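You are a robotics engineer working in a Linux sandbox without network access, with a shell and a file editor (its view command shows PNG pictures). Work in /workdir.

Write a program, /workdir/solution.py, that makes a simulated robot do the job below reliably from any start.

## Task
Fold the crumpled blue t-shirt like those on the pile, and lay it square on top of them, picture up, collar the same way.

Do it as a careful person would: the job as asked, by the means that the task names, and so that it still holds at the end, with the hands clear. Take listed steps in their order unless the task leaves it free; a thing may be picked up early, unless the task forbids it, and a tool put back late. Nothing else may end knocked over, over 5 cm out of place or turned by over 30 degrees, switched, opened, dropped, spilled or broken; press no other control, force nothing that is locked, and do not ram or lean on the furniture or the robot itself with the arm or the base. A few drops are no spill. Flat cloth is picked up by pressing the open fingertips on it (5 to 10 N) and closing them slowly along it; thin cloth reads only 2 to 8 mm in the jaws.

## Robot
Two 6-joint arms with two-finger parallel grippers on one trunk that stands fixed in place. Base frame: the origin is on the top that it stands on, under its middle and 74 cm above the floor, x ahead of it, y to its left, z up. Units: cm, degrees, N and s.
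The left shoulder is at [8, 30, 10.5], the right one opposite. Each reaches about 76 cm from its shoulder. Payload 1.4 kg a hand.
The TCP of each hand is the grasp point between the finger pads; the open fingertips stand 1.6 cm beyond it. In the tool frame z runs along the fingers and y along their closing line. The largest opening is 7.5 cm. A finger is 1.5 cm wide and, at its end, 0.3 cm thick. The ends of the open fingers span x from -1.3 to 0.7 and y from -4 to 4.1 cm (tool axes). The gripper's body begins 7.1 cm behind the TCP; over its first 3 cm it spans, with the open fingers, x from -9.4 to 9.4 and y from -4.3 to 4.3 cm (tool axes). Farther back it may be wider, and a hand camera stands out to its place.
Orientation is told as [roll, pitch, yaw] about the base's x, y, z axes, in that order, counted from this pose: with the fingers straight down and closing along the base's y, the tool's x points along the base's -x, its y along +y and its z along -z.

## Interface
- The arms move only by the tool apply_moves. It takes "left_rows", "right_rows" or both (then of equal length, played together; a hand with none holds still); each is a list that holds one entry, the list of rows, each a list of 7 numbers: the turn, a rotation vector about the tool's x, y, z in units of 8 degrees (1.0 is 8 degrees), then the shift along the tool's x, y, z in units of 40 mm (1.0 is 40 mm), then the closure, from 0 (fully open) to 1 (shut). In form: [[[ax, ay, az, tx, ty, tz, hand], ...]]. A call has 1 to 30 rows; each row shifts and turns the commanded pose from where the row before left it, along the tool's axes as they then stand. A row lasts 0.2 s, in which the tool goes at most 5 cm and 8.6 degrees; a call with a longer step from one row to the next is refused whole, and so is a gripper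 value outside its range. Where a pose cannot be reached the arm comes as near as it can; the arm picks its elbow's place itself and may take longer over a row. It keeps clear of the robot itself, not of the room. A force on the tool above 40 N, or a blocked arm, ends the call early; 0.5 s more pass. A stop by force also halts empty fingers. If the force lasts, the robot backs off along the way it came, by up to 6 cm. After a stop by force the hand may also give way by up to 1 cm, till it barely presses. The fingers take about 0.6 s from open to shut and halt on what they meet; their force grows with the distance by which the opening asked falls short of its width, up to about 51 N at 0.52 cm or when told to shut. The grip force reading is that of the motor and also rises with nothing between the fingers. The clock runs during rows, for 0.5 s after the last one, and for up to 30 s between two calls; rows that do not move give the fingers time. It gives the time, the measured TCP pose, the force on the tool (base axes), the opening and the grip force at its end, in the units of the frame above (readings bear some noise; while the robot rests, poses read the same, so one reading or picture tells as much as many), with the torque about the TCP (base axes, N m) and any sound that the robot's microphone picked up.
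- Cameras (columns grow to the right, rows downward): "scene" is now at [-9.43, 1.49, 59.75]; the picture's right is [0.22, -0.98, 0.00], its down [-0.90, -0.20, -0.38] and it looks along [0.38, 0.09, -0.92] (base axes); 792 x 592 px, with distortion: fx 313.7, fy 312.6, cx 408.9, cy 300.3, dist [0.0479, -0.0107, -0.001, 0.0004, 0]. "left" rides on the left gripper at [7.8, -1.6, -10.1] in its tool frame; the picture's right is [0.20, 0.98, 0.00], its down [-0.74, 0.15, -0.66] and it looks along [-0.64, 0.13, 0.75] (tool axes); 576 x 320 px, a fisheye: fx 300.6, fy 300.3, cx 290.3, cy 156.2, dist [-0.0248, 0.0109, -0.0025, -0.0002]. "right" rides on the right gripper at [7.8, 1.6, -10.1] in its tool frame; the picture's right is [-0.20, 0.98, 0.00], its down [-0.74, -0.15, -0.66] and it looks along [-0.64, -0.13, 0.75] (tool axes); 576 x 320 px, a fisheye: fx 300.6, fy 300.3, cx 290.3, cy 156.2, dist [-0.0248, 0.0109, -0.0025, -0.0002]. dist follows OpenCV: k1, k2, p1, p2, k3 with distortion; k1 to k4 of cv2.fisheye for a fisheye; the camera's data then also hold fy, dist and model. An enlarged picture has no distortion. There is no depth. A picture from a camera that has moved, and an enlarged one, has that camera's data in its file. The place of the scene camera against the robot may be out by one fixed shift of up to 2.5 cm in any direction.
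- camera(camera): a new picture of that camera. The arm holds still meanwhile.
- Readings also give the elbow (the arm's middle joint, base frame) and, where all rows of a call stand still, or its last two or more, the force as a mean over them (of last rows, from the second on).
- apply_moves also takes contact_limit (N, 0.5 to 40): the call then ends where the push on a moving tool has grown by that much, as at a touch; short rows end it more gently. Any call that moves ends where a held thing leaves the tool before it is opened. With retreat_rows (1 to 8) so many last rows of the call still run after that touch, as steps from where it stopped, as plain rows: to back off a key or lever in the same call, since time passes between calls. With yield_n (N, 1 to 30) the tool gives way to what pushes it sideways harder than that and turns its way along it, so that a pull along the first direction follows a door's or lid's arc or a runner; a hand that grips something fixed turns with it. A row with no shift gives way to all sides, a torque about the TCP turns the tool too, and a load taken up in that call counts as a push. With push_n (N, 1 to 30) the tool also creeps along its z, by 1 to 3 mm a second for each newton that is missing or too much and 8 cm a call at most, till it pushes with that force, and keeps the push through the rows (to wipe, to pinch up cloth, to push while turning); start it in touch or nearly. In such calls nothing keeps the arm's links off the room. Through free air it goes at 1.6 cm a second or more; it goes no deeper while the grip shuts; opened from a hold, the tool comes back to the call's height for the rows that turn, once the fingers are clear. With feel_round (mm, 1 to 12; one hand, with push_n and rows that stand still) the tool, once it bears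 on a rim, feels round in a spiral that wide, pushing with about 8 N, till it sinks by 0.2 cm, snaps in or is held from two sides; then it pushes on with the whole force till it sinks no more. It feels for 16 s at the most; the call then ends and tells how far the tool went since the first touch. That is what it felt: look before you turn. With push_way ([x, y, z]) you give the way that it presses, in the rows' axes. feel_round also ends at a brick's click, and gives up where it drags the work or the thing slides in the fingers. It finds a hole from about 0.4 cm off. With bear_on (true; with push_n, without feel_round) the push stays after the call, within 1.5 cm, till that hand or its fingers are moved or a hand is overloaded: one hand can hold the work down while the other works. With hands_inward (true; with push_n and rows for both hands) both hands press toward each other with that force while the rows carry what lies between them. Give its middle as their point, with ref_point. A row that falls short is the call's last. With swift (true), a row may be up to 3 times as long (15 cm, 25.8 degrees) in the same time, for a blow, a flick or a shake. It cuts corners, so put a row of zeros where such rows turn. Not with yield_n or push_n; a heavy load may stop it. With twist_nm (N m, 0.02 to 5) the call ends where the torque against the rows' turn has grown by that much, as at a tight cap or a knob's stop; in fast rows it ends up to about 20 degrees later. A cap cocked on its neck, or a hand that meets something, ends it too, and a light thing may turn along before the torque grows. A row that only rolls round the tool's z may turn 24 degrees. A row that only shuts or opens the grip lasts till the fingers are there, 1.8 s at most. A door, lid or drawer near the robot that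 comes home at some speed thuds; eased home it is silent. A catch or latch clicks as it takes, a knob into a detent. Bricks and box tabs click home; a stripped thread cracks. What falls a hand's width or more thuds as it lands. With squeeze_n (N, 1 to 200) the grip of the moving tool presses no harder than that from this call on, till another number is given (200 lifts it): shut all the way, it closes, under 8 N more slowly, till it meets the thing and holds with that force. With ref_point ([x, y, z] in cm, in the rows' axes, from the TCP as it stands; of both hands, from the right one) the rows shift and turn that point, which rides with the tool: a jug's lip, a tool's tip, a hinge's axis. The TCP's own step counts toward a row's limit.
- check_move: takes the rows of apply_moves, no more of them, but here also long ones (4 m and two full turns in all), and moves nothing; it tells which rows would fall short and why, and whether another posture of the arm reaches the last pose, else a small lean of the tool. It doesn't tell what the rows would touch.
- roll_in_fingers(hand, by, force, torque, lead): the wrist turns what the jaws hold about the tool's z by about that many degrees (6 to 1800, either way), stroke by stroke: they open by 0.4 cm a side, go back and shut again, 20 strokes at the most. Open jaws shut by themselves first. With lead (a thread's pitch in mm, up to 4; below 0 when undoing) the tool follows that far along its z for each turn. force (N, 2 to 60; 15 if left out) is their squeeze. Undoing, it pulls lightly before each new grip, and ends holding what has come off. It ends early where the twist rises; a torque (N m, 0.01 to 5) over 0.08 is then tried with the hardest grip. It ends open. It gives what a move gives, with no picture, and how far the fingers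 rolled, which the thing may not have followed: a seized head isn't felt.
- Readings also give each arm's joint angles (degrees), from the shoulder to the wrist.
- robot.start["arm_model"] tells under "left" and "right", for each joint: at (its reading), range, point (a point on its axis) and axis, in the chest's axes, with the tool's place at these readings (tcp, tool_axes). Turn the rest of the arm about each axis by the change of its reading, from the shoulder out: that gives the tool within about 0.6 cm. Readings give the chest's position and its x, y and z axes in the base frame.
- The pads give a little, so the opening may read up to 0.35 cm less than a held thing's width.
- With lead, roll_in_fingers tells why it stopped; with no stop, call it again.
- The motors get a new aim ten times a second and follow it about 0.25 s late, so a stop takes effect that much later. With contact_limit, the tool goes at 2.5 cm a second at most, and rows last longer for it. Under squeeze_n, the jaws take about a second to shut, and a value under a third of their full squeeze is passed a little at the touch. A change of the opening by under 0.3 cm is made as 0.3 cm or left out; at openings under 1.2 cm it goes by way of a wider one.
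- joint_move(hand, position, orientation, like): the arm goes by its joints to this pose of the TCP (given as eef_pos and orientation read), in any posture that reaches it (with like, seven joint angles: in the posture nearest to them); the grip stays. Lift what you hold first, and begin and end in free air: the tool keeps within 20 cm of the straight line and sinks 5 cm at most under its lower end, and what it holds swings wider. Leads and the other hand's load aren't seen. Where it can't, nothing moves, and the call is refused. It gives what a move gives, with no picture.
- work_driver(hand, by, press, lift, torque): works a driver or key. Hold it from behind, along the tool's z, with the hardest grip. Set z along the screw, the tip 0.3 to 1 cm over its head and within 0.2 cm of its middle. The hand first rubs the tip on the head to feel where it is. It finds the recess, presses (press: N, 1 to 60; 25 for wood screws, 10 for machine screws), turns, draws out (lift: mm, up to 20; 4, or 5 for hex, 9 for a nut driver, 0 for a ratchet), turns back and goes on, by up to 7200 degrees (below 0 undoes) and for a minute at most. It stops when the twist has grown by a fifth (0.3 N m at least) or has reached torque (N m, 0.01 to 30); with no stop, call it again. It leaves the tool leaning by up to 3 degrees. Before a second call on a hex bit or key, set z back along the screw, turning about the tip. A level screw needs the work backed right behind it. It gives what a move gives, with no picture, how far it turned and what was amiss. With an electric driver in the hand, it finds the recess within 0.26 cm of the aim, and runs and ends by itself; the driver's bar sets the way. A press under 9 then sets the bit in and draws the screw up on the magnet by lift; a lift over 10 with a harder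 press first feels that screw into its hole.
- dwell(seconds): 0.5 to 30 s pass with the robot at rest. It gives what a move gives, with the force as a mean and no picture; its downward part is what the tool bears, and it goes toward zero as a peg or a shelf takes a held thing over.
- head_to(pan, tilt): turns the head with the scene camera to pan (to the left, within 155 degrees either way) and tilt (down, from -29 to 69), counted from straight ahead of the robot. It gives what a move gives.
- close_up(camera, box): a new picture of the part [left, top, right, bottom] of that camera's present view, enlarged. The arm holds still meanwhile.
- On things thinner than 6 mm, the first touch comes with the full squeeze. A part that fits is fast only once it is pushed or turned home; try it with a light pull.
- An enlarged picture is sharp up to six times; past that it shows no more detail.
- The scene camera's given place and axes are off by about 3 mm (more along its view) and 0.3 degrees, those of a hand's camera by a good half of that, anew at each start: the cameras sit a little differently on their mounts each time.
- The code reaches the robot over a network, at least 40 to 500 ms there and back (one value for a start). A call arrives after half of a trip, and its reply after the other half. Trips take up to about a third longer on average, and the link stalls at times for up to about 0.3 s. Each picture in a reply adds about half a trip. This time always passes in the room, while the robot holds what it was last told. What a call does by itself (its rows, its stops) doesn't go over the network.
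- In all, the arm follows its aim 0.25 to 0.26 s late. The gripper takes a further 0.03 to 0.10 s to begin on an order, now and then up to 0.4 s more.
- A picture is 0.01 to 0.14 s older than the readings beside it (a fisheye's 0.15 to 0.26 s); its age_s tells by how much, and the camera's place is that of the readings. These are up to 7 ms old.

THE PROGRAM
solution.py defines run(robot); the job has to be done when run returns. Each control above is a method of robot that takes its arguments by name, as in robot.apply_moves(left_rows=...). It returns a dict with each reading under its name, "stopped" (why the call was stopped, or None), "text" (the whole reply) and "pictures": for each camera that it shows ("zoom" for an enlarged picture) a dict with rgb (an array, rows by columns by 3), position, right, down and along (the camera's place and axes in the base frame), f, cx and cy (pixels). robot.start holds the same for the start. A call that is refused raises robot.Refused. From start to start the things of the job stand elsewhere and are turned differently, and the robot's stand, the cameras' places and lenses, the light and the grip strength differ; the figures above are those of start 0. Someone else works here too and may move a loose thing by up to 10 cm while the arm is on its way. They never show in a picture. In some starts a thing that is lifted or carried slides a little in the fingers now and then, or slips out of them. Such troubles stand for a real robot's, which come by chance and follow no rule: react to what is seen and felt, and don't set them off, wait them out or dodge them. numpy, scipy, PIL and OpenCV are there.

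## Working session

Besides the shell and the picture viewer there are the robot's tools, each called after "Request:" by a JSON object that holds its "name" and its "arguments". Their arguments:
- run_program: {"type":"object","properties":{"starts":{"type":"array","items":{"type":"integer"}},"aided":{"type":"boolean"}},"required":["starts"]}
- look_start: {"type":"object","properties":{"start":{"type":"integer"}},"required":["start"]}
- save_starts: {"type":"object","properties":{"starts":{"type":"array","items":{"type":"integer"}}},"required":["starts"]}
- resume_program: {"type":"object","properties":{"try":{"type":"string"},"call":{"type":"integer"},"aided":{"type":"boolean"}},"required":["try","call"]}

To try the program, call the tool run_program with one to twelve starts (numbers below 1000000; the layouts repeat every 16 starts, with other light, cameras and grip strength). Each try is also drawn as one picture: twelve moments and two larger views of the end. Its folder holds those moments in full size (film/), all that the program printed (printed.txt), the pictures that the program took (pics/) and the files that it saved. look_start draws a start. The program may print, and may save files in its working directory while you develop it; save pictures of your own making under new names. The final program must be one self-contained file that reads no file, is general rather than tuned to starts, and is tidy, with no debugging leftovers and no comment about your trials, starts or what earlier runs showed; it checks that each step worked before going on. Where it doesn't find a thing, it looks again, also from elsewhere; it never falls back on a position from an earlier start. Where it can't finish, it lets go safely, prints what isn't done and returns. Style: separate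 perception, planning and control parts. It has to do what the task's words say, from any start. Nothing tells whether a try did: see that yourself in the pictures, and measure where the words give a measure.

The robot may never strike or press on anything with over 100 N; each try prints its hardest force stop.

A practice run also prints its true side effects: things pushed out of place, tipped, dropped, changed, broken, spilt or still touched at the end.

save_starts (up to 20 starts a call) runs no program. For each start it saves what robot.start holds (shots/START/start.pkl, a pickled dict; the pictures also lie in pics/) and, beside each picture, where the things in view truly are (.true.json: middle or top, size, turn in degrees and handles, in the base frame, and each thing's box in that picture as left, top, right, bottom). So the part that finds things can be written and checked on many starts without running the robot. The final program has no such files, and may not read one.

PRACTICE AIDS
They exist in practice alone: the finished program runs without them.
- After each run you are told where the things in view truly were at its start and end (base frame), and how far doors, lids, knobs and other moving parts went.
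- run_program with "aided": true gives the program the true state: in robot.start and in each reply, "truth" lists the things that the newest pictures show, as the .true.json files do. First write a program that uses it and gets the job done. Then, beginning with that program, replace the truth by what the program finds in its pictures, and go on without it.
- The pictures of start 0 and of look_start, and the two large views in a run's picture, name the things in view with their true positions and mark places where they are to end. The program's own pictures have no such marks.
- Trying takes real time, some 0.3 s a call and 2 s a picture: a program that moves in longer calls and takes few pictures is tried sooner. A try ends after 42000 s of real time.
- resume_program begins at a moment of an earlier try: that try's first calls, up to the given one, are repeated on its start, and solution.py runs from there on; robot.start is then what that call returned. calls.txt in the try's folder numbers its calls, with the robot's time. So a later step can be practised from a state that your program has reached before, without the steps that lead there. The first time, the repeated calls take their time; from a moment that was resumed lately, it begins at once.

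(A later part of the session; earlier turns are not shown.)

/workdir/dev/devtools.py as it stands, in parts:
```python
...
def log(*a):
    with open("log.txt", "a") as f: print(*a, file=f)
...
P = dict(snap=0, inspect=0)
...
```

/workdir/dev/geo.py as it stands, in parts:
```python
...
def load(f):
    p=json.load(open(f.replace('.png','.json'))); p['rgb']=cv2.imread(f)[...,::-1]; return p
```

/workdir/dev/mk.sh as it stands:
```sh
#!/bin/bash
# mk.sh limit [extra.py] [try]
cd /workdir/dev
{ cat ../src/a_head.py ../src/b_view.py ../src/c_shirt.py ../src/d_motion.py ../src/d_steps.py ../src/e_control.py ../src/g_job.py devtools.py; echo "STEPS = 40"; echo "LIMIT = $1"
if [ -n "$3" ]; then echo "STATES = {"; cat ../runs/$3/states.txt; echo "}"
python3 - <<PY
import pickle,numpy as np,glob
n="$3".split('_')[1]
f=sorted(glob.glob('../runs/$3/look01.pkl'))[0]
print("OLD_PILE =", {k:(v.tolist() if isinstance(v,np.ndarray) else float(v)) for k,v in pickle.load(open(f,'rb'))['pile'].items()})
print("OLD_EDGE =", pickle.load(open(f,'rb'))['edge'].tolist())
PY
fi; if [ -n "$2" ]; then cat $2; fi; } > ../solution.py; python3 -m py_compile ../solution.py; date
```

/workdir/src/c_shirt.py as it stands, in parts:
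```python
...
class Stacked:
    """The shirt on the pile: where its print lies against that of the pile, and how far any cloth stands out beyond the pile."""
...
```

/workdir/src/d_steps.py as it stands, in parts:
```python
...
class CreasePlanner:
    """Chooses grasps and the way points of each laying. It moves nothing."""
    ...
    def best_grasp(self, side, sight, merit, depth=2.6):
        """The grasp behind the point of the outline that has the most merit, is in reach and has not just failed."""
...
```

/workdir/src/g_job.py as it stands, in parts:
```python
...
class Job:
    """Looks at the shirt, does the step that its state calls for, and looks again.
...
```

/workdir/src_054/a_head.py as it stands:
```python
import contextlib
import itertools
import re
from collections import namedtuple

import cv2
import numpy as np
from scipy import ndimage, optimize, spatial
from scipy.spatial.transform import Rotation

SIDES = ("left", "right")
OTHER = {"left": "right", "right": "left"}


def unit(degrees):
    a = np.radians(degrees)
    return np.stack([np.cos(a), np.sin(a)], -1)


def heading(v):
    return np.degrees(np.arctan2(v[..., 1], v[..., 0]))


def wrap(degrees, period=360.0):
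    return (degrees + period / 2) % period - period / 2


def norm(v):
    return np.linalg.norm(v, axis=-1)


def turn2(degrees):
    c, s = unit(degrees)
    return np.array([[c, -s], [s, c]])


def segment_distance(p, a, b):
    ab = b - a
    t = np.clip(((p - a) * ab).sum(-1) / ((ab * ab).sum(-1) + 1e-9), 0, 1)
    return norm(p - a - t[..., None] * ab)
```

```bash
cd /workdir && ls runs/055_start101 runs/055_start101/pics && for s in 101 106 114 102 104 128 103 108 130 112; do python3 -c "
import json;d=json.load(open('runs/055_start$s/pics/000_scene.json'));print($s,d['position'],d['f'] if 'f' in d else d.keys())"; done; python3 -c "
import pickle;d=pickle.load(open('/workdir/shots/0/start.pkl','rb'));print(d['pictures']['scene']['position'],d['pictures']['scene']['f'])"; cat start0/pics/000_scene.json | head -30
```

```text
runs/055_start101:
calls.txt
film
film.png
log.txt
marks.txt
pics
printed.txt
solution.py
states.txt

runs/055_start101/pics:
000_left.json
000_left.png
000_right.json
000_right.png
000_scene.json
000_scene.png
007_scene.json
007_scene.png
008_zoom.json
008_zoom.png
009_zoom.json
009_zoom.png
101 [-8.97, 1.14, 60.03] 321.9
106 [-7.39, 3.03, 61.97] 343.9
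114 [-8.82, -0.04, 60.08] 308.4
102 [-10.3, -3.11, 59.59] 310.1
104 [-7.58, -1.72, 61.36] 342.5
128 [-7.7, 0.14, 61.06] 410.3
103 [-8.58, -1.29, 60.35] 340.2
108 [-7.77, 0.62, 61.01] 398.7
130 [-8.64, -1.6, 60.36] 375.3
112 [-8.7, -0.36, 60.18] 402.0
[-9.43  1.49 59.75] 313.7
{"position": [-9.43, 1.49, 59.75], "right": [0.2214, -0.9752, 0.0], "down": [-0.9001, -0.2043, -0.3848], "along": [0.3753, 0.0852, -0.923], "f": 313.7, "cx": 408.9, "cy": 300.3, "fy": 312.6, "dist": [0.0479, -0.0107, -0.001, 0.0004, 0], "model": "radial", "age_s": 0.039}
```

```bash
cd /workdir && cat > dev/x.py <<'E'
P["piles"] = 1
FORCE = {321.9: dict(strip=1, review=1), 343.9: dict(strip=1, review=1), 308.4: dict(strip=1, review=1),
         310.1: dict(left=1, packet=1), 342.5: dict(left=1, packet=1), 410.3: dict(left=1, packet=1),
         340.2: dict(strip=2), 398.7: dict(strip=2), 375.3: dict(strip=2), 402.0: dict(review=1)}
F = {}
def spend(key):
    if F.get(key, 0) > 0:
        F[key] -= 1; log("FORCED", key); return True
    return False
def refusing(cls, name):
    real = getattr(cls, name)
    def wrapped(self, *a):
        result = real(self, *a)
        return None if result and spend(name) else result
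    setattr(cls, name, wrapped)
refusing(Figure, "strip"); refusing(Figure, "packet")
_review, _fault, _loose = Job.review, Stacked.fault, CreasePlanner.loose_end
def review(self):
    forced = spend("review")
    Stacked.fault = (lambda s, m: _fault(s, m) or "forced") if forced else _fault
    return _review(self)
Job.review = review
def loose(self, sight):
    if spend("left"):
        stitched = ndimage.uniform_filter1d(np.minimum(sight.outline.stitch, 0.06), 44, mode="wrap")
        return {"left": self.best_grasp("left", sight, stitched + 0.0008 * norm(sight.outline.points - sight.centre))}
    return _loose(self, sight)
CreasePlanner.loose_end = loose
run1 = run
def run(robot):
    F.update(FORCE.get(round(float(robot.start["pictures"]["scene"]["f"]), 1), {})); log("FORCE", F)
    run1(robot)
E
bash dev/mk.sh 610 x.py && cp -r src src_056 && python3 dev/m3.py 0 046_start64:1,2,3,4,5,6,7,8,9 2>&1 | grep -E "==|cpu|Error|FORC|SETB" | cut -c1-120
```

```text
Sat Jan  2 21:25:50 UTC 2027
== 1 loose {'right': (([ 18.4, -12.8]), ([97.4,  0. ,  0. ]))} t 2.4
== 2 tail {'left': (([17.2, 19. ]), ([-98.3,   0. ,   0. ]))} t 19.6
== 3 held {} t 39.4
== 4 apex {'left': (([27.9, 10.5]), ([44.9,  0. ,  0. ]))} t 43.4
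== 5 heldhem {} t 65.6
== 6 hem {'right': (([ 23.4, -13.3]), ([16.1,  0. ,  0. ])), 'left': (([27.4, 12.5]), ([-33.9,   0. ,   0. ]))} t 69.6
== 7 tuck {'right': (([ 24.3, -18.8]), ([76.7,  0. ,  0. ])), 'left': (([26.4, 17.7]), ([-110.3,    0. ,    0. ]))} t 95
== 8 tuck {'right': (([ 28.4, -17.7]), ([105.4,   0. ,   0. ])), 'left': (([28.2, 17.5]), ([-89.6,   0. ,   0. ]))} t 11
== 9 strip {'left': (([28. ,  0.7]), ([ -1.3, -10. ,   0. ])), 'right': (([15.7,  1. ]), ([-1.3, 42. ,  0. ]))} t 139.4
cpu 0.2
cpu 1.0
cpu 1.2
cpu 0.2
cpu 1.6
cpu 3.7
cpu 1.2
cpu 0.4
cpu 2.4
```

Request:
{"name": "run_program", "arguments": {"starts": [101,106,114,102,104,128,103,108,130,112,301,317], "aided": true}}

```text
start 101: the program ran to its end; ended at 566 s after 360 calls; force stops 0; side effects: none; picture: runs/056_start101/film.png
truly, at the start (base frame, cm): blue t-shirt middle [27.2, 3.4, 2.4], its own corners (two of the hem, then the upper outer ends) [[26.1, 0.6, 0.1], [28.3, 1.7, 0.1], [28.2, 8.8, 0.1], [32.9, -2.6, 0.7]], the middle of its top edge [22.3, 6.9, 1.0], 24% lying open; folded blue t-shirt middle [46.2, 25.2, 3.1], turned 46.0 degrees; folded blue t-shirt middle [46.9, 25.7, 1.0], turned 44.0 degrees
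truly, at the end (base frame, cm): blue t-shirt middle [47.7, 24.0, 5.4], its own corners (two of the hem, then the upper outer ends) [[40.0, 27.2, 5.4], [45.5, 34.6, 4.5], [42.6, 25.4, 6.1], [44.8, 29.8, 5.4]], the middle of its top edge [39.5, 32.6, 4.3], 28% lying open; folded blue t-shirt middle [46.1, 25.1, 3.1], turned 47.0 degrees; folded blue t-shirt middle [46.8, 25.6, 1.0], turned 44.0 degrees
Done: the shirt lies folded on the pile.

start 106: the program ran to its end; ended at 642 s after 394 calls; force stops 1, the hardest at 40 N; side effects: none; picture: runs/056_start106/film.png
truly, at the start (base frame, cm): blue t-shirt middle [30.0, 9.1, 2.4], its own corners (two of the hem, then the upper outer ends) [[28.1, 6.7, 0.1], [30.6, 7.1, 0.1], [32.6, 13.9, 0.1], [33.6, 1.6, 0.7]], the middle of its top edge [26.4, 13.9, 1.0], 23% lying open; folded blue t-shirt middle [53.3, 32.3, 3.1], turned 46.0 degrees; folded blue t-shirt middle [54.0, 32.8, 1.0], turned 44.0 degrees
truly, at the end (base frame, cm): blue t-shirt middle [26.2, 5.8, 0.8], its own corners (two of the hem, then the upper outer ends) [[14.6, -18.3, 0.6], [40.7, -10.7, -2.9], [40.4, 18.5, 1.6], [30.0, 12.6, 0.1]], the middle of its top edge [19.9, 22.3, 1.2], 65% lying open; folded blue t-shirt middle [52.1, 31.2, 3.1], turned 47.0 degrees; folded blue t-shirt middle [52.8, 31.7, 1.0], turned 44.0 degrees
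Not done: the shirt is not folded and on the pile.

start 114: the program ran to its end; ended at 626 s after 386 calls; force stops 0; side effects: none; picture: runs/056_start114/film.png
truly, at the start (base frame, cm): blue t-shirt middle [15.9, -4.8, 2.4], its own corners (two of the hem, then the upper outer ends) [[14.4, -7.5, 0.1], [16.8, -6.7, 0.1], [17.5, 0.4, 0.1], [20.7, -11.5, 0.7]], the middle of its top edge [11.5, -0.7, 1.0], 23% lying open; folded blue t-shirt middle [42.7, 21.7, 3.1], turned 46.0 degrees; folded blue t-shirt middle [43.3, 22.2, 1.0], turned 44.0 degrees
truly, at the end (base frame, cm): blue t-shirt middle [24.4, 3.0, 1.4], its own corners (two of the hem, then the upper outer ends) [[21.5, 12.7, 0.2], [22.7, -10.9, 0.5], [44.6, 5.4, 0.9], [27.1, 10.0, 0.1]], the middle of its top edge [23.5, 16.2, 0.2], 41% lying open; folded blue t-shirt middle [42.7, 21.6, 3.1], turned 46.0 degrees; folded blue t-shirt middle [43.3, 22.2, 1.0], turned 44.0 degrees
Not done: the shirt is not folded and on the pile.

start 102: the program ran to its end; ended at 610 s after 349 calls; force stops 0; side effects: none; picture: runs/056_start102/film.png
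truly, at the start (base frame, cm): blue t-shirt middle [19.8, -5.7, 2.4], its own corners (two of the hem, then the upper outer ends) [[17.8, -8.0, 0.1], [20.3, -7.7, 0.1], [22.6, -1.0, 0.1], [23.0, -13.3, 0.7]], the middle of its top edge [16.4, -0.7, 1.0], 24% lying open; folded blue t-shirt middle [46.2, 25.2, 3.1], turned 46.0 degrees; folded blue t-shirt middle [46.9, 25.7, 1.0], turned 44.0 degrees
truly, at the end (base frame, cm): blue t-shirt middle [48.0, 24.5, 5.4], its own corners (two of the hem, then the upper outer ends) [[39.8, 30.1, 4.6], [45.3, 34.4, 5.0], [44.9, 27.9, 5.4], [48.7, 28.1, 5.1]], the middle of its top edge [38.7, 31.9, 4.3], 27% lying open; folded blue t-shirt middle [46.2, 25.2, 3.1], turned 46.0 degrees; folded blue t-shirt middle [46.8, 25.7, 1.0], turned 44.0 degrees
Done: the shirt lies folded on the pile.

start 104: the program ran to its end; ended at 628 s after 348 calls; force stops 0; side effects: shirt is still touched; picture: runs/056_start104/film.png
truly, at the start (base frame, cm): blue t-shirt middle [32.6, 6.7, 2.4], its own corners (two of the hem, then the upper outer ends) [[31.2, 4.1, 0.1], [33.6, 4.9, 0.1], [34.2, 11.9, 0.1], [37.5, 0.1, 0.7]], the middle of its top edge [28.2, 10.8, 1.0], 23% lying open; folded blue t-shirt middle [53.3, 32.3, 3.1], turned 46.0 degrees; folded blue t-shirt middle [54.0, 32.8, 1.0], turned 44.0 degrees
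truly, at the end (base frame, cm): blue t-shirt middle [14.9, 4.4, 1.5], its own corners (two of the hem, then the upper outer ends) [[31.5, -10.9, 1.4], [30.2, 19.5, 0.2], [16.1, 22.5, 1.1], [15.3, -12.8, 1.8]], the middle of its top edge [12.7, 5.5, 0.6], 56% lying open; folded blue t-shirt middle [53.3, 32.3, 3.1], turned 46.0 degrees; folded blue t-shirt middle [54.0, 32.8, 1.0], turned 44.0 degrees
Not done: the shirt is not folded and on the pile.

start 128: the program ran to its end; ended at 665 s after 347 calls; force stops 0; side effects: none; picture: runs/056_start128/film.png
truly, at the start (base frame, cm): blue t-shirt middle [20.4, -3.6, 2.4], its own corners (two of the hem, then the upper outer ends) [[18.2, -5.6, 0.1], [20.7, -5.6, 0.1], [23.6, 0.8, 0.1], [22.9, -11.4, 0.7]], the middle of its top edge [17.5, 1.7, 1.0], 23% lying open; folded blue t-shirt middle [42.7, 21.7, 3.1], turned 46.0 degrees; folded blue t-shirt middle [43.3, 22.2, 1.0], turned 44.0 degrees
truly, at the end (base frame, cm): blue t-shirt middle [43.8, 21.2, 5.4], its own corners (two of the hem, then the upper outer ends) [[33.3, 23.5, 5.0], [41.0, 33.7, 5.4], [41.1, 25.0, 5.3], [41.6, 25.2, 4.7]], the middle of its top edge [35.7, 29.1, 4.3], 29% lying open; folded blue t-shirt middle [42.7, 21.7, 3.1], turned 46.0 degrees; folded blue t-shirt middle [43.4, 22.2, 1.0], turned 44.0 degrees
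Not done: the shirt is not folded and on the pile.

start 103: the program ran to its end; ended at 623 s after 380 calls; force stops 0; side effects: shirt is still touched; picture: runs/056_start103/film.png
truly, at the start (base frame, cm): blue t-shirt middle [22.9, -8.0, 2.4], its own corners (two of the hem, then the upper outer ends) [[21.1, -10.5, 0.1], [23.5, -10.0, 0.1], [25.2, -3.1, 0.1], [26.8, -15.3, 0.7]], the middle of its top edge [19.0, -3.4, 1.0], 23% lying open; folded blue t-shirt middle [46.2, 25.2, 3.1], turned 46.0 degrees; folded blue t-shirt middle [46.9, 25.7, 1.0], turned 44.0 degrees
truly, at the end (base frame, cm): blue t-shirt middle [23.2, 1.0, 1.7], its own corners (two of the hem, then the upper outer ends) [[28.1, -11.2, 1.2], [29.9, -3.3, 2.8], [29.1, 23.6, 0.2], [21.6, -21.5, 1.3]], the middle of its top edge [23.1, 0.7, 0.2], 32% lying open; folded blue t-shirt middle [46.3, 25.2, 3.1], turned 46.0 degrees; folded blue t-shirt middle [46.9, 25.7, 1.0], turned 44.0 degrees
Not done: the shirt is not folded and on the pile.

start 108: the program ran to its end; ended at 673 s after 353 calls; force stops 0; side effects: none; picture: runs/056_start108/film.png
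truly, at the start (base frame, cm): blue t-shirt middle [30.0, 8.8, 2.4], its own corners (two of the hem, then the upper outer ends) [[27.6, 7.0, 0.1], [30.0, 6.7, 0.1], [33.6, 12.9, 0.1], [31.7, 0.8, 0.7]], the middle of its top edge [27.6, 14.4, 1.0], 23% lying open; folded blue t-shirt middle [53.3, 32.3, 3.1], turned 46.0 degrees; folded blue t-shirt middle [54.0, 32.8, 1.0], turned 44.0 degrees
truly, at the end (base frame, cm): blue t-shirt middle [54.0, 33.4, 5.5], its own corners (two of the hem, then the upper outer ends) [[42.0, 35.0, 4.5], [51.2, 42.4, 4.7], [50.0, 36.6, 5.8], [50.0, 34.6, 5.0]], the middle of its top edge [44.1, 38.6, 4.4], 28% lying open; folded blue t-shirt middle [53.3, 32.3, 3.1], turned 46.0 degrees; folded blue t-shirt middle [54.0, 32.8, 1.0], turned 44.0 degrees
Not done: the shirt is not folded and on the pile.

start 130: the program ran to its end; ended at 613 s after 397 calls; force stops 0; side effects: none; picture: runs/056_start130/film.png
truly, at the start (base frame, cm): blue t-shirt middle [15.9, -4.8, 2.4], its own corners (two of the hem, then the upper outer ends) [[14.4, -7.5, 0.1], [16.8, -6.7, 0.1], [17.5, 0.4, 0.1], [20.7, -11.5, 0.7]], the middle of its top edge [11.5, -0.7, 1.0], 23% lying open; folded blue t-shirt middle [42.7, 21.7, 3.1], turned 46.0 degrees; folded blue t-shirt middle [43.3, 22.2, 1.0], turned 44.0 degrees
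truly, at the end (base frame, cm): blue t-shirt middle [17.1, 4.1, 1.2], its own corners (two of the hem, then the upper outer ends) [[32.9, -12.7, 0.2], [32.6, 16.2, 1.0], [9.8, 19.1, 1.3], [14.2, -17.2, 0.4]], the middle of its top edge [13.9, 7.2, 0.6], 55% lying open; folded blue t-shirt middle [42.7, 21.6, 3.1], turned 46.0 degrees; folded blue t-shirt middle [43.3, 22.2, 1.0], turned 44.0 degrees
Not done: the shirt is not folded and on the pile.

start 112: the program ran to its end; ended at 608 s after 320 calls; force stops 0; side effects: none; picture: runs/056_start112/film.png
truly, at the start (base frame, cm): blue t-shirt middle [20.4, -3.6, 2.4], its own corners (two of the hem, then the upper outer ends) [[18.2, -5.6, 0.1], [20.7, -5.6, 0.1], [23.6, 0.8, 0.1], [22.9, -11.4, 0.7]], the middle of its top edge [17.5, 1.7, 1.0], 23% lying open; folded blue t-shirt middle [42.7, 21.7, 3.1], turned 46.0 degrees; folded blue t-shirt middle [43.3, 22.2, 1.0], turned 44.0 degrees
truly, at the end (base frame, cm): blue t-shirt middle [44.1, 21.0, 5.4], its own corners (two of the hem, then the upper outer ends) [[35.1, 25.1, 4.7], [41.1, 33.0, 4.9], [40.5, 24.5, 5.3], [43.2, 24.0, 4.8]], the middle of its top edge [35.8, 27.8, 4.3], 28% lying open; folded blue t-shirt middle [42.7, 21.7, 3.1], turned 46.0 degrees; folded blue t-shirt middle [43.4, 22.2, 1.0], turned 44.0 degrees
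Done: the shirt lies folded on the pile.

start 301: the program ran to its end; ended at 719 s after 489 calls; force stops 1, the hardest at 40 N; side effects: none; picture: runs/056_start301/film.png
truly, at the start (base frame, cm): blue t-shirt middle [30.7, -16.6, 2.4], its own corners (two of the hem, then the upper outer ends) [[27.7, -16.1, 0.1], [29.3, -18.1, 0.1], [36.2, -16.4, 0.1], [26.1, -23.4, 0.7]], the middle of its top edge [33.1, -11.0, 1.0], 23% lying open; folded blue t-shirt middle [70.5, -14.9, 3.1], turned 1.0 degrees; folded blue t-shirt middle [71.3, -15.0, 1.0], turned -1.0 degrees
truly, at the end (base frame, cm): blue t-shirt middle [17.1, -0.9, 1.5], its own corners (two of the hem, then the upper outer ends) [[26.0, -16.2, 0.2], [27.1, 12.4, 0.3], [11.5, 17.4, 0.6], [12.6, -18.7, 0.5]], the middle of its top edge [14.2, -0.7, 0.6], 42% lying open
Not done: the shirt is not folded and on the pile.

start 317: the program ran to its end; ended at 535 s after 350 calls; force stops 0; side effects: none; picture: runs/056_start317/film.png
truly, at the start (base frame, cm): blue t-shirt middle [30.7, -16.6, 2.4], its own corners (two of the hem, then the upper outer ends) [[27.7, -16.1, 0.1], [29.3, -18.1, 0.1], [36.2, -16.4, 0.1], [26.1, -23.4, 0.7]], the middle of its top edge [33.1, -11.0, 1.0], 23% lying open; folded blue t-shirt middle [70.5, -14.9, 3.1], turned 1.0 degrees; folded blue t-shirt middle [71.3, -15.0, 1.0], turned -1.0 degrees
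truly, at the end (base frame, cm): blue t-shirt middle [70.9, -15.5, 5.3], its own corners (two of the hem, then the upper outer ends) [[70.9, -5.5, 4.3], [79.2, -6.8, 5.0], [69.9, -9.2, 5.1], [72.6, -12.3, 5.0]], the middle of its top edge [70.4, -4.3, 4.3], 28% lying open
Done: the shirt lies folded on the pile.
```

```bash
cd /workdir && cat dev/sq.sh; for r in runs/056_*; do echo "$r $(grep -m1 '^FORCE' $r/log.txt)"; grep -E '^==|^SETBACK|^FORCED|^   (strip|packet|fault)' $r/log.txt | sed -E 's/^== ([0-9]+) ([a-z]+) .* t ([0-9]+).*/\1:\2@\3/; s/^   fault (.*) \{.print.*/[fault \1]/; s/^   (strip|packet) (.*)/[\1 \2]/; s/^SETBACK (.*)/!{\1}/; s/^FORCED (.*)/F-\1/' | cut -c1-90 | tr '\n' ' ' | sed -E 's/ +/ /g; s/([0-9]\.[0-9][0-9])[0-9]+/\1/g'; echo; echo; done
```

```text
#!/bin/bash
# sq.sh glob : step sequences and checks
cd /workdir
for r in runs/$1; do echo $r $(cat $r/marks.txt 2>/dev/null | python3 -c "
import sys,json
print(' '.join(f'{json.loads(l)[0]}:{json.loads(l)[1]}' for l in sys.stdin))"); grep -h -E "SETBACK|   packet|   strip|   fault|== .* (review|loose)" $r/log.txt | sed "s/np.float64//g; s/<[^>]*>//g; s/array//g; s/{'print.*'overhang/over/; s/{'stripes.*'size/size/; s/loose {.*}/loose/" | sed -E 's/([0-9]\.[0-9]{2})[0-9]+/\1/g' | cut -c1-170; done
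runs/056_start101 FORCE {'strip': 1, 'review': 1}
1:loose@4 2:tail@24 3:held@45 4:apex@50 5:heldhem@72 6:hem@81 7:tuck@110 8:tuck@135 [strip [ -7.8 8.3 -26.6 16.6 1.8]] F-strip 9:reopen@155 10:tuck@181 [strip [ -9.3 8.8 -26.3 16.7 0.9]] 11:strip@202 [packet [-10.2 -5. ] [10.6 17.7] 0.70 21.86 87.92] 12:packet@230 F-review 13:review@294 [fault forced] 13:peel@294 14:near@311 15:sleeve@335 16:tail@352 17:held@372 18:apex@376 19:heldhem@396 20:hem@400 21:tuck@429 22:tuck@461 [strip [ -8.3 8. -26.3 16.9 1. ]] 23:strip@480 [packet [-9.7 -4.9] [ 9.3 17.7] 0.85 20.08 91.00] 24:packet@502 25:review@565 [fault None] 

runs/056_start102 FORCE {'left': 1, 'packet': 1}
F-left 1:loose@4 2:tail@31 3:held@57 4:apex@61 5:heldhem@86 6:hem@91 7:sleeve@122 8:tail@139 9:held@159 10:apex@164 11:heldhem@189 12:hem@199 13:tuck@229 14:tuck@256 [strip [ -8.7 8.7 -26.6 16.5 1.9]] 15:strip@284 [packet [-10.5 -4.8] [ 9.6 17. ] 1.15 21.88 84.75] F-packet 16:peel@313 17:near@333 18:sleeve@359 19:tail@380 20:held@401 21:apex@406 22:heldhem@432 23:hem@437 24:tuck@467 25:tuck@494 [strip [ -7.8 8. -26.2 16.9 1.8]] 26:strip@516 [packet [-9.1 -4.8] [ 9.5 17.7] 1.07 20.40 84.92] 27:packet@544 28:review@609 [fault None] 

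runs/056_start103 FORCE {'strip': 2}
1:loose@4 2:tail@24 3:held@43 4:apex@48 5:heldhem@70 6:hem@75 7:tuck@103 8:tuck@128 [strip [ -7.5 8.9 -26.6 16.9 1.2]] F-strip 9:reopen@148 10:tuck@175 [strip [ -8.2 8.4 -26.8 17.1 1.6]] F-strip 11:reopen@200 12:sleeve@227 13:tail@244 14:held@264 15:apex@269 16:heldhem@292 17:hem@302 18:tuck@331 19:tuck@356 [strip [ -8.3 8.4 -26.8 16.8 1.1]] 20:strip@376 [packet [-10.2 -4.6] [ 9.3 17.1] 0.91 20.96 89.71] 21:packet@398 22:review@455 [fault it lies askew] 22:peel@455 23:near@472 24:sleeve@498 25:tail@515 26:held@536 27:tail@551 28:held@569 29:apex@574 30:held@596 31:tail@616 31:end@622 

runs/056_start104 FORCE {'left': 1, 'packet': 1}
F-left 1:loose@4 2:tail@26 3:heldhem@47 4:hem@52 5:sleeve@83 6:tail@101 7:held@119 8:apex@124 9:heldhem@152 10:hem@157 11:tuck@187 12:tuck@214 [strip [ -9.3 9.6 -26.9 16.7 0.6]] 13:strip@241 [packet [-10.6 -6.2] [10.9 17.4] 1.73 24.22 82.53] 14:peel@266 15:near@285 16:sleeve@311 17:tail@330 18:held@350 19:apex@359 20:heldhem@382 21:hem@392 22:tuck@422 23:tuck@449 [strip [ -8.6 7.7 -27. 16.9 1.4]] 24:strip@474 [packet [-10.2 -5.8] [ 9.8 17.5] 0.77 21.39 89.91] F-packet 25:peel@504 26:near@523 27:sleeve@549 28:tail@567 29:held@589 30:apex@594 31:heldhem@617 31:end@627 

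runs/056_start106 FORCE {'strip': 1, 'review': 1}
1:loose@3 2:tail@24 3:held@49 4:apex@58 5:heldhem@79 6:hem@84 7:tuck@113 8:tuck@138 [strip [ -8.3 8. -27.4 16.6 1.3]] F-strip 9:reopen@157 10:tuck@184 [strip [ -9.1 8.2 -27.3 16.8 1.1]] 11:strip@204 [packet [-10.2 -6.5] [ 9.2 17.2] 2.25 22.67 90.75] 12:packet@231 F-review 13:review@294 [fault forced] 13:peel@294 14:near@312 15:sleeve@337 16:tail@354 17:held@374 18:apex@379 19:heldhem@403 20:hem@408 21:tuck@437 22:tuck@462 [strip [ -9. 8. -27.1 16.6 1.5]] 23:strip@481 [packet [-10.1 -6.1] [ 9.3 17.1] 1.67 22.34 85.87] 24:packet@509 !{stopped in row 9 (right hand): the force on the tool passed its limit at 40 N (the readi [packet [-10. -6.2] [ 9.5 17.1] 2.22 22.39 83.96] 25:packet@528 26:review@598 [fault it lies askew] 26:peel@598 27:near@616 27:end@641 

runs/056_start108 FORCE {'strip': 2}
1:loose@5 !{the fingers caught too many layers} 2:loose@26 3:tail@47 4:held@76 5:apex@82 6:heldhem@109 7:hem@120 8:tuck@166 9:tuck@195 [strip [ -9.7 7.7 -27.1 17.1 1.1]] F-strip 10:reopen@219 11:tuck@249 [strip [-10.1 7.7 -26.9 17.1 1.4]] F-strip 12:reopen@280 13:sleeve@310 14:tail@331 15:held@355 16:tail@378 17:held@402 18:tail@420 19:heldhem@450 20:hem@461 21:tuck@505 22:tuck@535 [strip [ -9. 7.7 -26.5 16.1 0.9]] 23:strip@572 [packet [-10.2 -6.1] [ 9.8 16.6] 1.07 22.06 80.12] 24:packet@598 24:end@672 

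runs/056_start112 FORCE {'review': 1}
1:loose@5 2:tail@30 3:heldhem@54 4:hem@64 5:tuck@101 6:tuck@139 [strip [ -9.3 8.7 -26.4 16.8 1.1]] 7:strip@163 [packet [-9.8 -5.2] [10.3 17. ] 1.04 21.66 93.04] 8:packet@191 F-review 9:review@262 [fault it lies askew] 9:peel@262 10:near@283 11:sleeve@311 12:tail@331 13:held@356 14:apex@363 15:heldhem@394 16:hem@404 17:tuck@438 18:tuck@475 [strip [ -9. 8.3 -26.2 16.9 1. ]] 19:strip@499 [packet [-9.4 -5.4] [ 9.7 17.4] 2.33 23.03 88.77] 20:packet@533 21:review@605 [fault it is not flush with the pile's edges] 

runs/056_start114 FORCE {'strip': 1, 'review': 1}
1:loose@4 2:tail@24 3:held@43 4:apex@47 5:heldhem@69 6:hem@73 7:tuck@100 8:tuck@126 [strip [ -8. 9.6 -26.7 16.5 0.8]] F-strip 9:reopen@146 10:tuck@177 [strip [ -8. 9.8 -26.5 16.3 1.3]] 11:strip@197 [packet [-9.3 -6.1] [10.8 16.9] 1.24 22.58 95.28] 12:packet@224 F-review 13:review@287 [fault it is not flush with the pile's edges] 13:peel@287 14:near@304 15:sleeve@328 16:tail@345 17:tail@372 18:held@389 19:apex@393 20:heldhem@414 21:hem@423 22:tuck@451 23:tuck@476 [strip [ -8.3 8.8 -27.2 16.5 0.9]] 24:strip@496 [packet [-8.7 -6.2] [10.2 17. ] 1.73 22.10 92.04] 25:packet@519 26:review@582 [fault its top is not smooth] 26:peel@582 27:near@599 27:end@625 

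runs/056_start128 FORCE {'left': 1, 'packet': 1}
F-left 1:loose@5 2:tail@28 3:held@50 4:apex@61 5:heldhem@87 6:hem@93 7:sleeve@125 8:tail@145 9:held@168 10:apex@174 11:heldhem@203 12:hem@209 13:tuck@242 14:tuck@271 [strip [ -9.3 7.8 -27. 16.9 1.4]] 15:strip@294 [packet [-9.4 -5.4] [ 9.1 16.9] 0.76 20.03 98.21] F-packet 16:peel@326 17:near@347 18:sleeve@374 19:tail@394 20:held@418 21:apex@428 22:heldhem@453 23:hem@464 24:tuck@509 25:tuck@538 [strip [ -9.1 8.7 -26.7 16.9 1.4]] 26:strip@562 [packet [-10.1 -5.4] [10. 17.6] 1.35 22.68 90.45] 27:packet@591 27:end@665 

runs/056_start130 FORCE {'strip': 2}
1:loose@4 2:tail@24 3:held@42 4:apex@51 5:heldhem@74 6:hem@78 7:tuck@106 8:tuck@130 [strip [ -8.6 8.9 -27. 16.6 0.9]] F-strip 9:reopen@150 10:sleeve@176 11:tail@193 12:tail@215 13:held@232 14:apex@236 15:held@259 16:apex@263 17:again@283 18:held@295 19:apex@300 20:held@323 21:apex@331 22:held@351 23:tail@370 24:held@390 25:apex@394 26:heldhem@419 27:apex@423 28:held@443 29:apex@452 30:held@471 31:apex@475 32:again@496 33:heldhem@509 34:hem@518 35:sleeve@545 36:tail@562 37:held@581 38:apex@585 39:heldhem@608 39:end@613 

runs/056_start301 FORCE {}
1:loose@116 !{the fingers caught too many layers} 2:loose@131 3:tail@147 4:tail@169 5:again@187 6:held@200 7:apex@209 8:held@231 9:apex@236 10:held@256 11:apex@261 12:held@286 13:apex@290 14:held@310 15:tail@325 16:held@344 17:apex@349 18:held@368 19:apex@372 20:heldhem@395 21:hem@404 22:sleeve@434 23:tail@451 24:held@469 25:apex@473 26:heldhem@495 27:hem@499 28:sleeve@528 29:tail@549 30:tail@575 31:held@594 32:apex@599 33:heldhem@623 33:end@627 

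runs/056_start317 FORCE {}
1:loose@87 2:tail@108 3:tail@138 4:held@158 5:apex@163 6:heldhem@185 7:hem@195 8:tuck@227 9:tuck@260 [strip [ -8.7 8.6 -26.5 17.1 0.9]] 10:strip@288 [packet [-8.8 -5.3] [ 9.8 17.4] 2.01 21.97 89.57] 11:packet@314 12:review@381 [fault None] 
```

```bash
cd /workdir && cat dev/st.py | head -40; grep -h -E "^   fault|^RESULT" runs/056_*/log.txt | sed "s/np.float64//g; s/<[^>]*>//g; s/array//g; s/{'print.*'overhang/over/; s/{'stripes.*'size/size/; s/ {'name.*//" | sed -E 's/([0-9]\.[0-9]{1})[0-9]+/\1/g' | cut -c1-170
```

```text
import sys
args=sys.argv[1:]; sys.argv=sys.argv[:1]
src=open('/workdir/dev/see.py').read().split("if __name__")[0]; exec(src)
ims=[];names=[]
for pat in args:
  for r in sorted(glob.glob('/workdir/runs/'+pat),key=lambda r:[int(x) for x in re.findall(r'\d+',r)]):
    for k,ms in marks(r).items():
      if not any(l in('done','review') for l,_ in ms): continue
      d=pickle.load(open(f'{r}/look{k:02d}.pkl','rb')); room=objs(d); pile=room.pile; pic,lo,hi=d['pics'][-1]
      v=TopView(pic,room.table,lo,hi,10,pile.height+FOLDED_HEIGHT); S=Stacked(v,pile); t=d['truth']
      print(r[-12:],k,S.print.whole,'over',round(S.overhang,1),*((f'turn {S.turn:.1f} off',S.offset,'size',S.print.size) if S.print.whole else ()), *(() if not t else ('| true c',(np.array(t['centre'][:2])-pile.centre)@pile.axes,'corners',((np.array(t['corners'])[:,:2]-pile.centre)@pile.axes).round(1).tolist(),'top',t['top_z'])))
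      im=img(v,300)
      box=pile.centre+(np.array([[1,1],[1,-1],[-1,-1],[-1,1]])*[9.45,11.45])@pile.axes.T
      cv2.polylines(im,[np.array([px(v,p) for p in box])],True,(0,255,255),1)
      if t:
        for c in t['corners']: cv2.circle(im,px(v,c),3,(0,0,255),-1)
      ims.append(im[40:400,40:400]); names.append(r.split('/')[-1].replace('_start','s')+f'#{k}')
sheet(ims,min(len(ims),5),1.0,names)
   fault forced over': (0.7), 'turn': (-2.3), 'offset': ([ 0.7, -1. ])} size': ([11.9,  7.7])}
RESULT corners [[9.6, 8.6], [-8.9, 8.1], [-9.5, -10.6], [8.5, -11.3]] top 7.5
   fault None over': (0.0), 'turn': (-3.8), 'offset': ([ 0.5, -1.4])} size': ([11.7,  7.9])}
RESULT corners [[8.8, 8.2], [-9.6, 7.8], [-8.8, -10.5], [8.0, -11.9]] top 7.5
   fault None over': (1.0), 'turn': (-1.9), 'offset': ([ 0.1, -0.9])} size': ([12.2,  8. ])}
RESULT corners [[8.0, 9.5], [-7.5, 9.3], [-7.9, -10.6], [8.3, -11.0]] top 8.5
   fault it lies askew over': (0.0), 'turn': (-8.8), 'offset': ([ 0.4, -0.9])} size': ([11.7,  8. ])}
RESULT corners [[-9.4, 8.6], [-9.2, -9.5], [8.0, -11.3], [9.4, 7.6]] top 7.4
   fault forced over': (0.9), 'turn': (2.3), 'offset': ([-0.1,  0.4])} size': ([12.9,  8. ])}
RESULT corners [[7.5, 10.4], [-12.5, 7.2], [-8.9, -11.5], [9.4, -9.9]] top 7.2
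   fault it lies askew over': (0.6), 'turn': (7.9), 'offset': ([ 1.4, -0.4])} size': ([12.7,  8.2])}
RESULT corners [[7.6, 10.6], [-10.8, 6.2], [-7.2, -12.2], [10.0, -9.7]] top 8.1
   fault it lies askew over': (1.4), 'turn': (-7.9), 'offset': ([ 0.1, -0.3])} size': ([11.9,  8. ])}
RESULT corners [[-8.4, 8.6], [-9.4, -9.9], [9.1, -10.5], [9.2, 8.4]] top 8.2
   fault it is not flush with the pile's edges over': (1.5), 'turn': (-2.2), 'offset': ([ 0.1, -0.6])} size': ([11.9,  7.8])}
RESULT corners [[10.1, 8.5], [-9.3, 7.6], [-9.3, -10.3], [8.8, -10.3]] top 8.0
   fault it is not flush with the pile's edges over': (1.5), 'turn': (-6.2), 'offset': ([-1.1,  0.7])} size': ([11.4,  7.8])}
RESULT corners [[9.3, 8.4], [-8.5, 10.0], [-9.3, -10.3], [7.8, -11.2]] top 8.8
   fault its top is not smooth over': (1.2), 'turn': (-0.4), 'offset': ([-0.3,  0.4])} size': ([11.4,  7.8])}
RESULT corners [[9.3, 8.4], [-8.2, 9.8], [-8.2, -10.8], [9.0, -9.8]] top 8.2
   fault None over': (0.9), 'turn': (6.1), 'offset': ([0.4, 0.3])} size': ([12.7,  7.9])}
RESULT corners [[9.2, 10.3], [-9.5, 9.0], [-7.2, -10.4], [10.1, -8.4]] top 7.6
```

```bash
cd /workdir && python3 dev/st.py '056_*' | cut -c1-220
```

```text
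056_start101 13 True over 0.7 turn -2.3 off [ 0.68 -0.99] size [11.86  7.67] | true c [ 0.28 -1.53] corners [[9.7, 8.7], [-9.0, 8.2], [-9.6, -10.6], [8.5, -11.3]] top 7.5
056_start101 25 True over 0.0 turn -3.8 off [ 0.46 -1.41] size [11.67  7.9 ] | true c [ 0.27 -1.83] corners [[8.9, 8.2], [-9.7, 7.8], [-8.8, -10.6], [8.0, -11.9]] top 7.5
056_start102 28 True over 1.0 turn -1.9 off [ 0.05 -0.85] size [12.2   7.99] | true c [ 0.43 -1.24] corners [[8.0, 9.6], [-7.5, 9.3], [-7.9, -10.7], [8.4, -11.1]] top 8.5
056_start103 22 True over 0.0 turn -8.8 off [ 0.4  -0.94] size [11.73  8.  ] | true c [-0.21 -1.1 ] corners [[-9.4, 8.6], [-9.3, -9.5], [8.0, -11.4], [9.4, 7.6]] top 7.4
056_start106 13 True over 1.0 turn 2.3 off [-0.09  0.37] size [12.86  7.98] | true c [-1.12 -0.79] corners [[7.6, 10.5], [-12.6, 7.3], [-8.9, -11.5], [9.4, -9.9]] top 7.2
056_start106 26 True over 0.6 turn 7.9 off [ 1.37 -0.43] size [12.66  8.22] | true c [ 0.21 -1.2 ] corners [[7.6, 10.6], [-10.9, 6.2], [-7.3, -12.2], [10.0, -9.8]] top 8.1
056_start112 9 True over 1.4 turn -7.9 off [ 0.05 -0.31] size [11.89  7.96] | true c [ 0.28 -1.34] corners [[-8.5, 8.7], [-9.4, -9.9], [9.2, -10.5], [9.3, 8.5]] top 8.2
056_start112 21 True over 1.5 turn -2.3 off [ 0.12 -0.63] size [11.9   7.82] | true c [ 0.61 -1.07] corners [[10.1, 8.5], [-9.4, 7.7], [-9.3, -10.4], [8.9, -10.3]] top 8.0
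056_start114 13 True over 1.6 turn -6.2 off [-1.08  0.69] size [11.44  7.75] | true c [-0.09 -1.11] corners [[9.3, 8.4], [-8.5, 10.0], [-9.3, -10.4], [7.8, -11.2]] top 8.8
056_start114 26 True over 1.3 turn -0.5 off [-0.3   0.43] size [11.41  7.79] | true c [ 0.05 -1.15] corners [[9.4, 8.5], [-8.3, 9.9], [-8.2, -10.8], [9.0, -9.8]] top 8.2
056_start317 12 True over 1.0 turn 6.1 off [0.42 0.29] size [12.67  7.89] | true c [0.69 0.24] corners [[9.3, 10.3], [-9.6, 9.1], [-7.3, -10.5], [10.1, -8.4]] top 7.6
```

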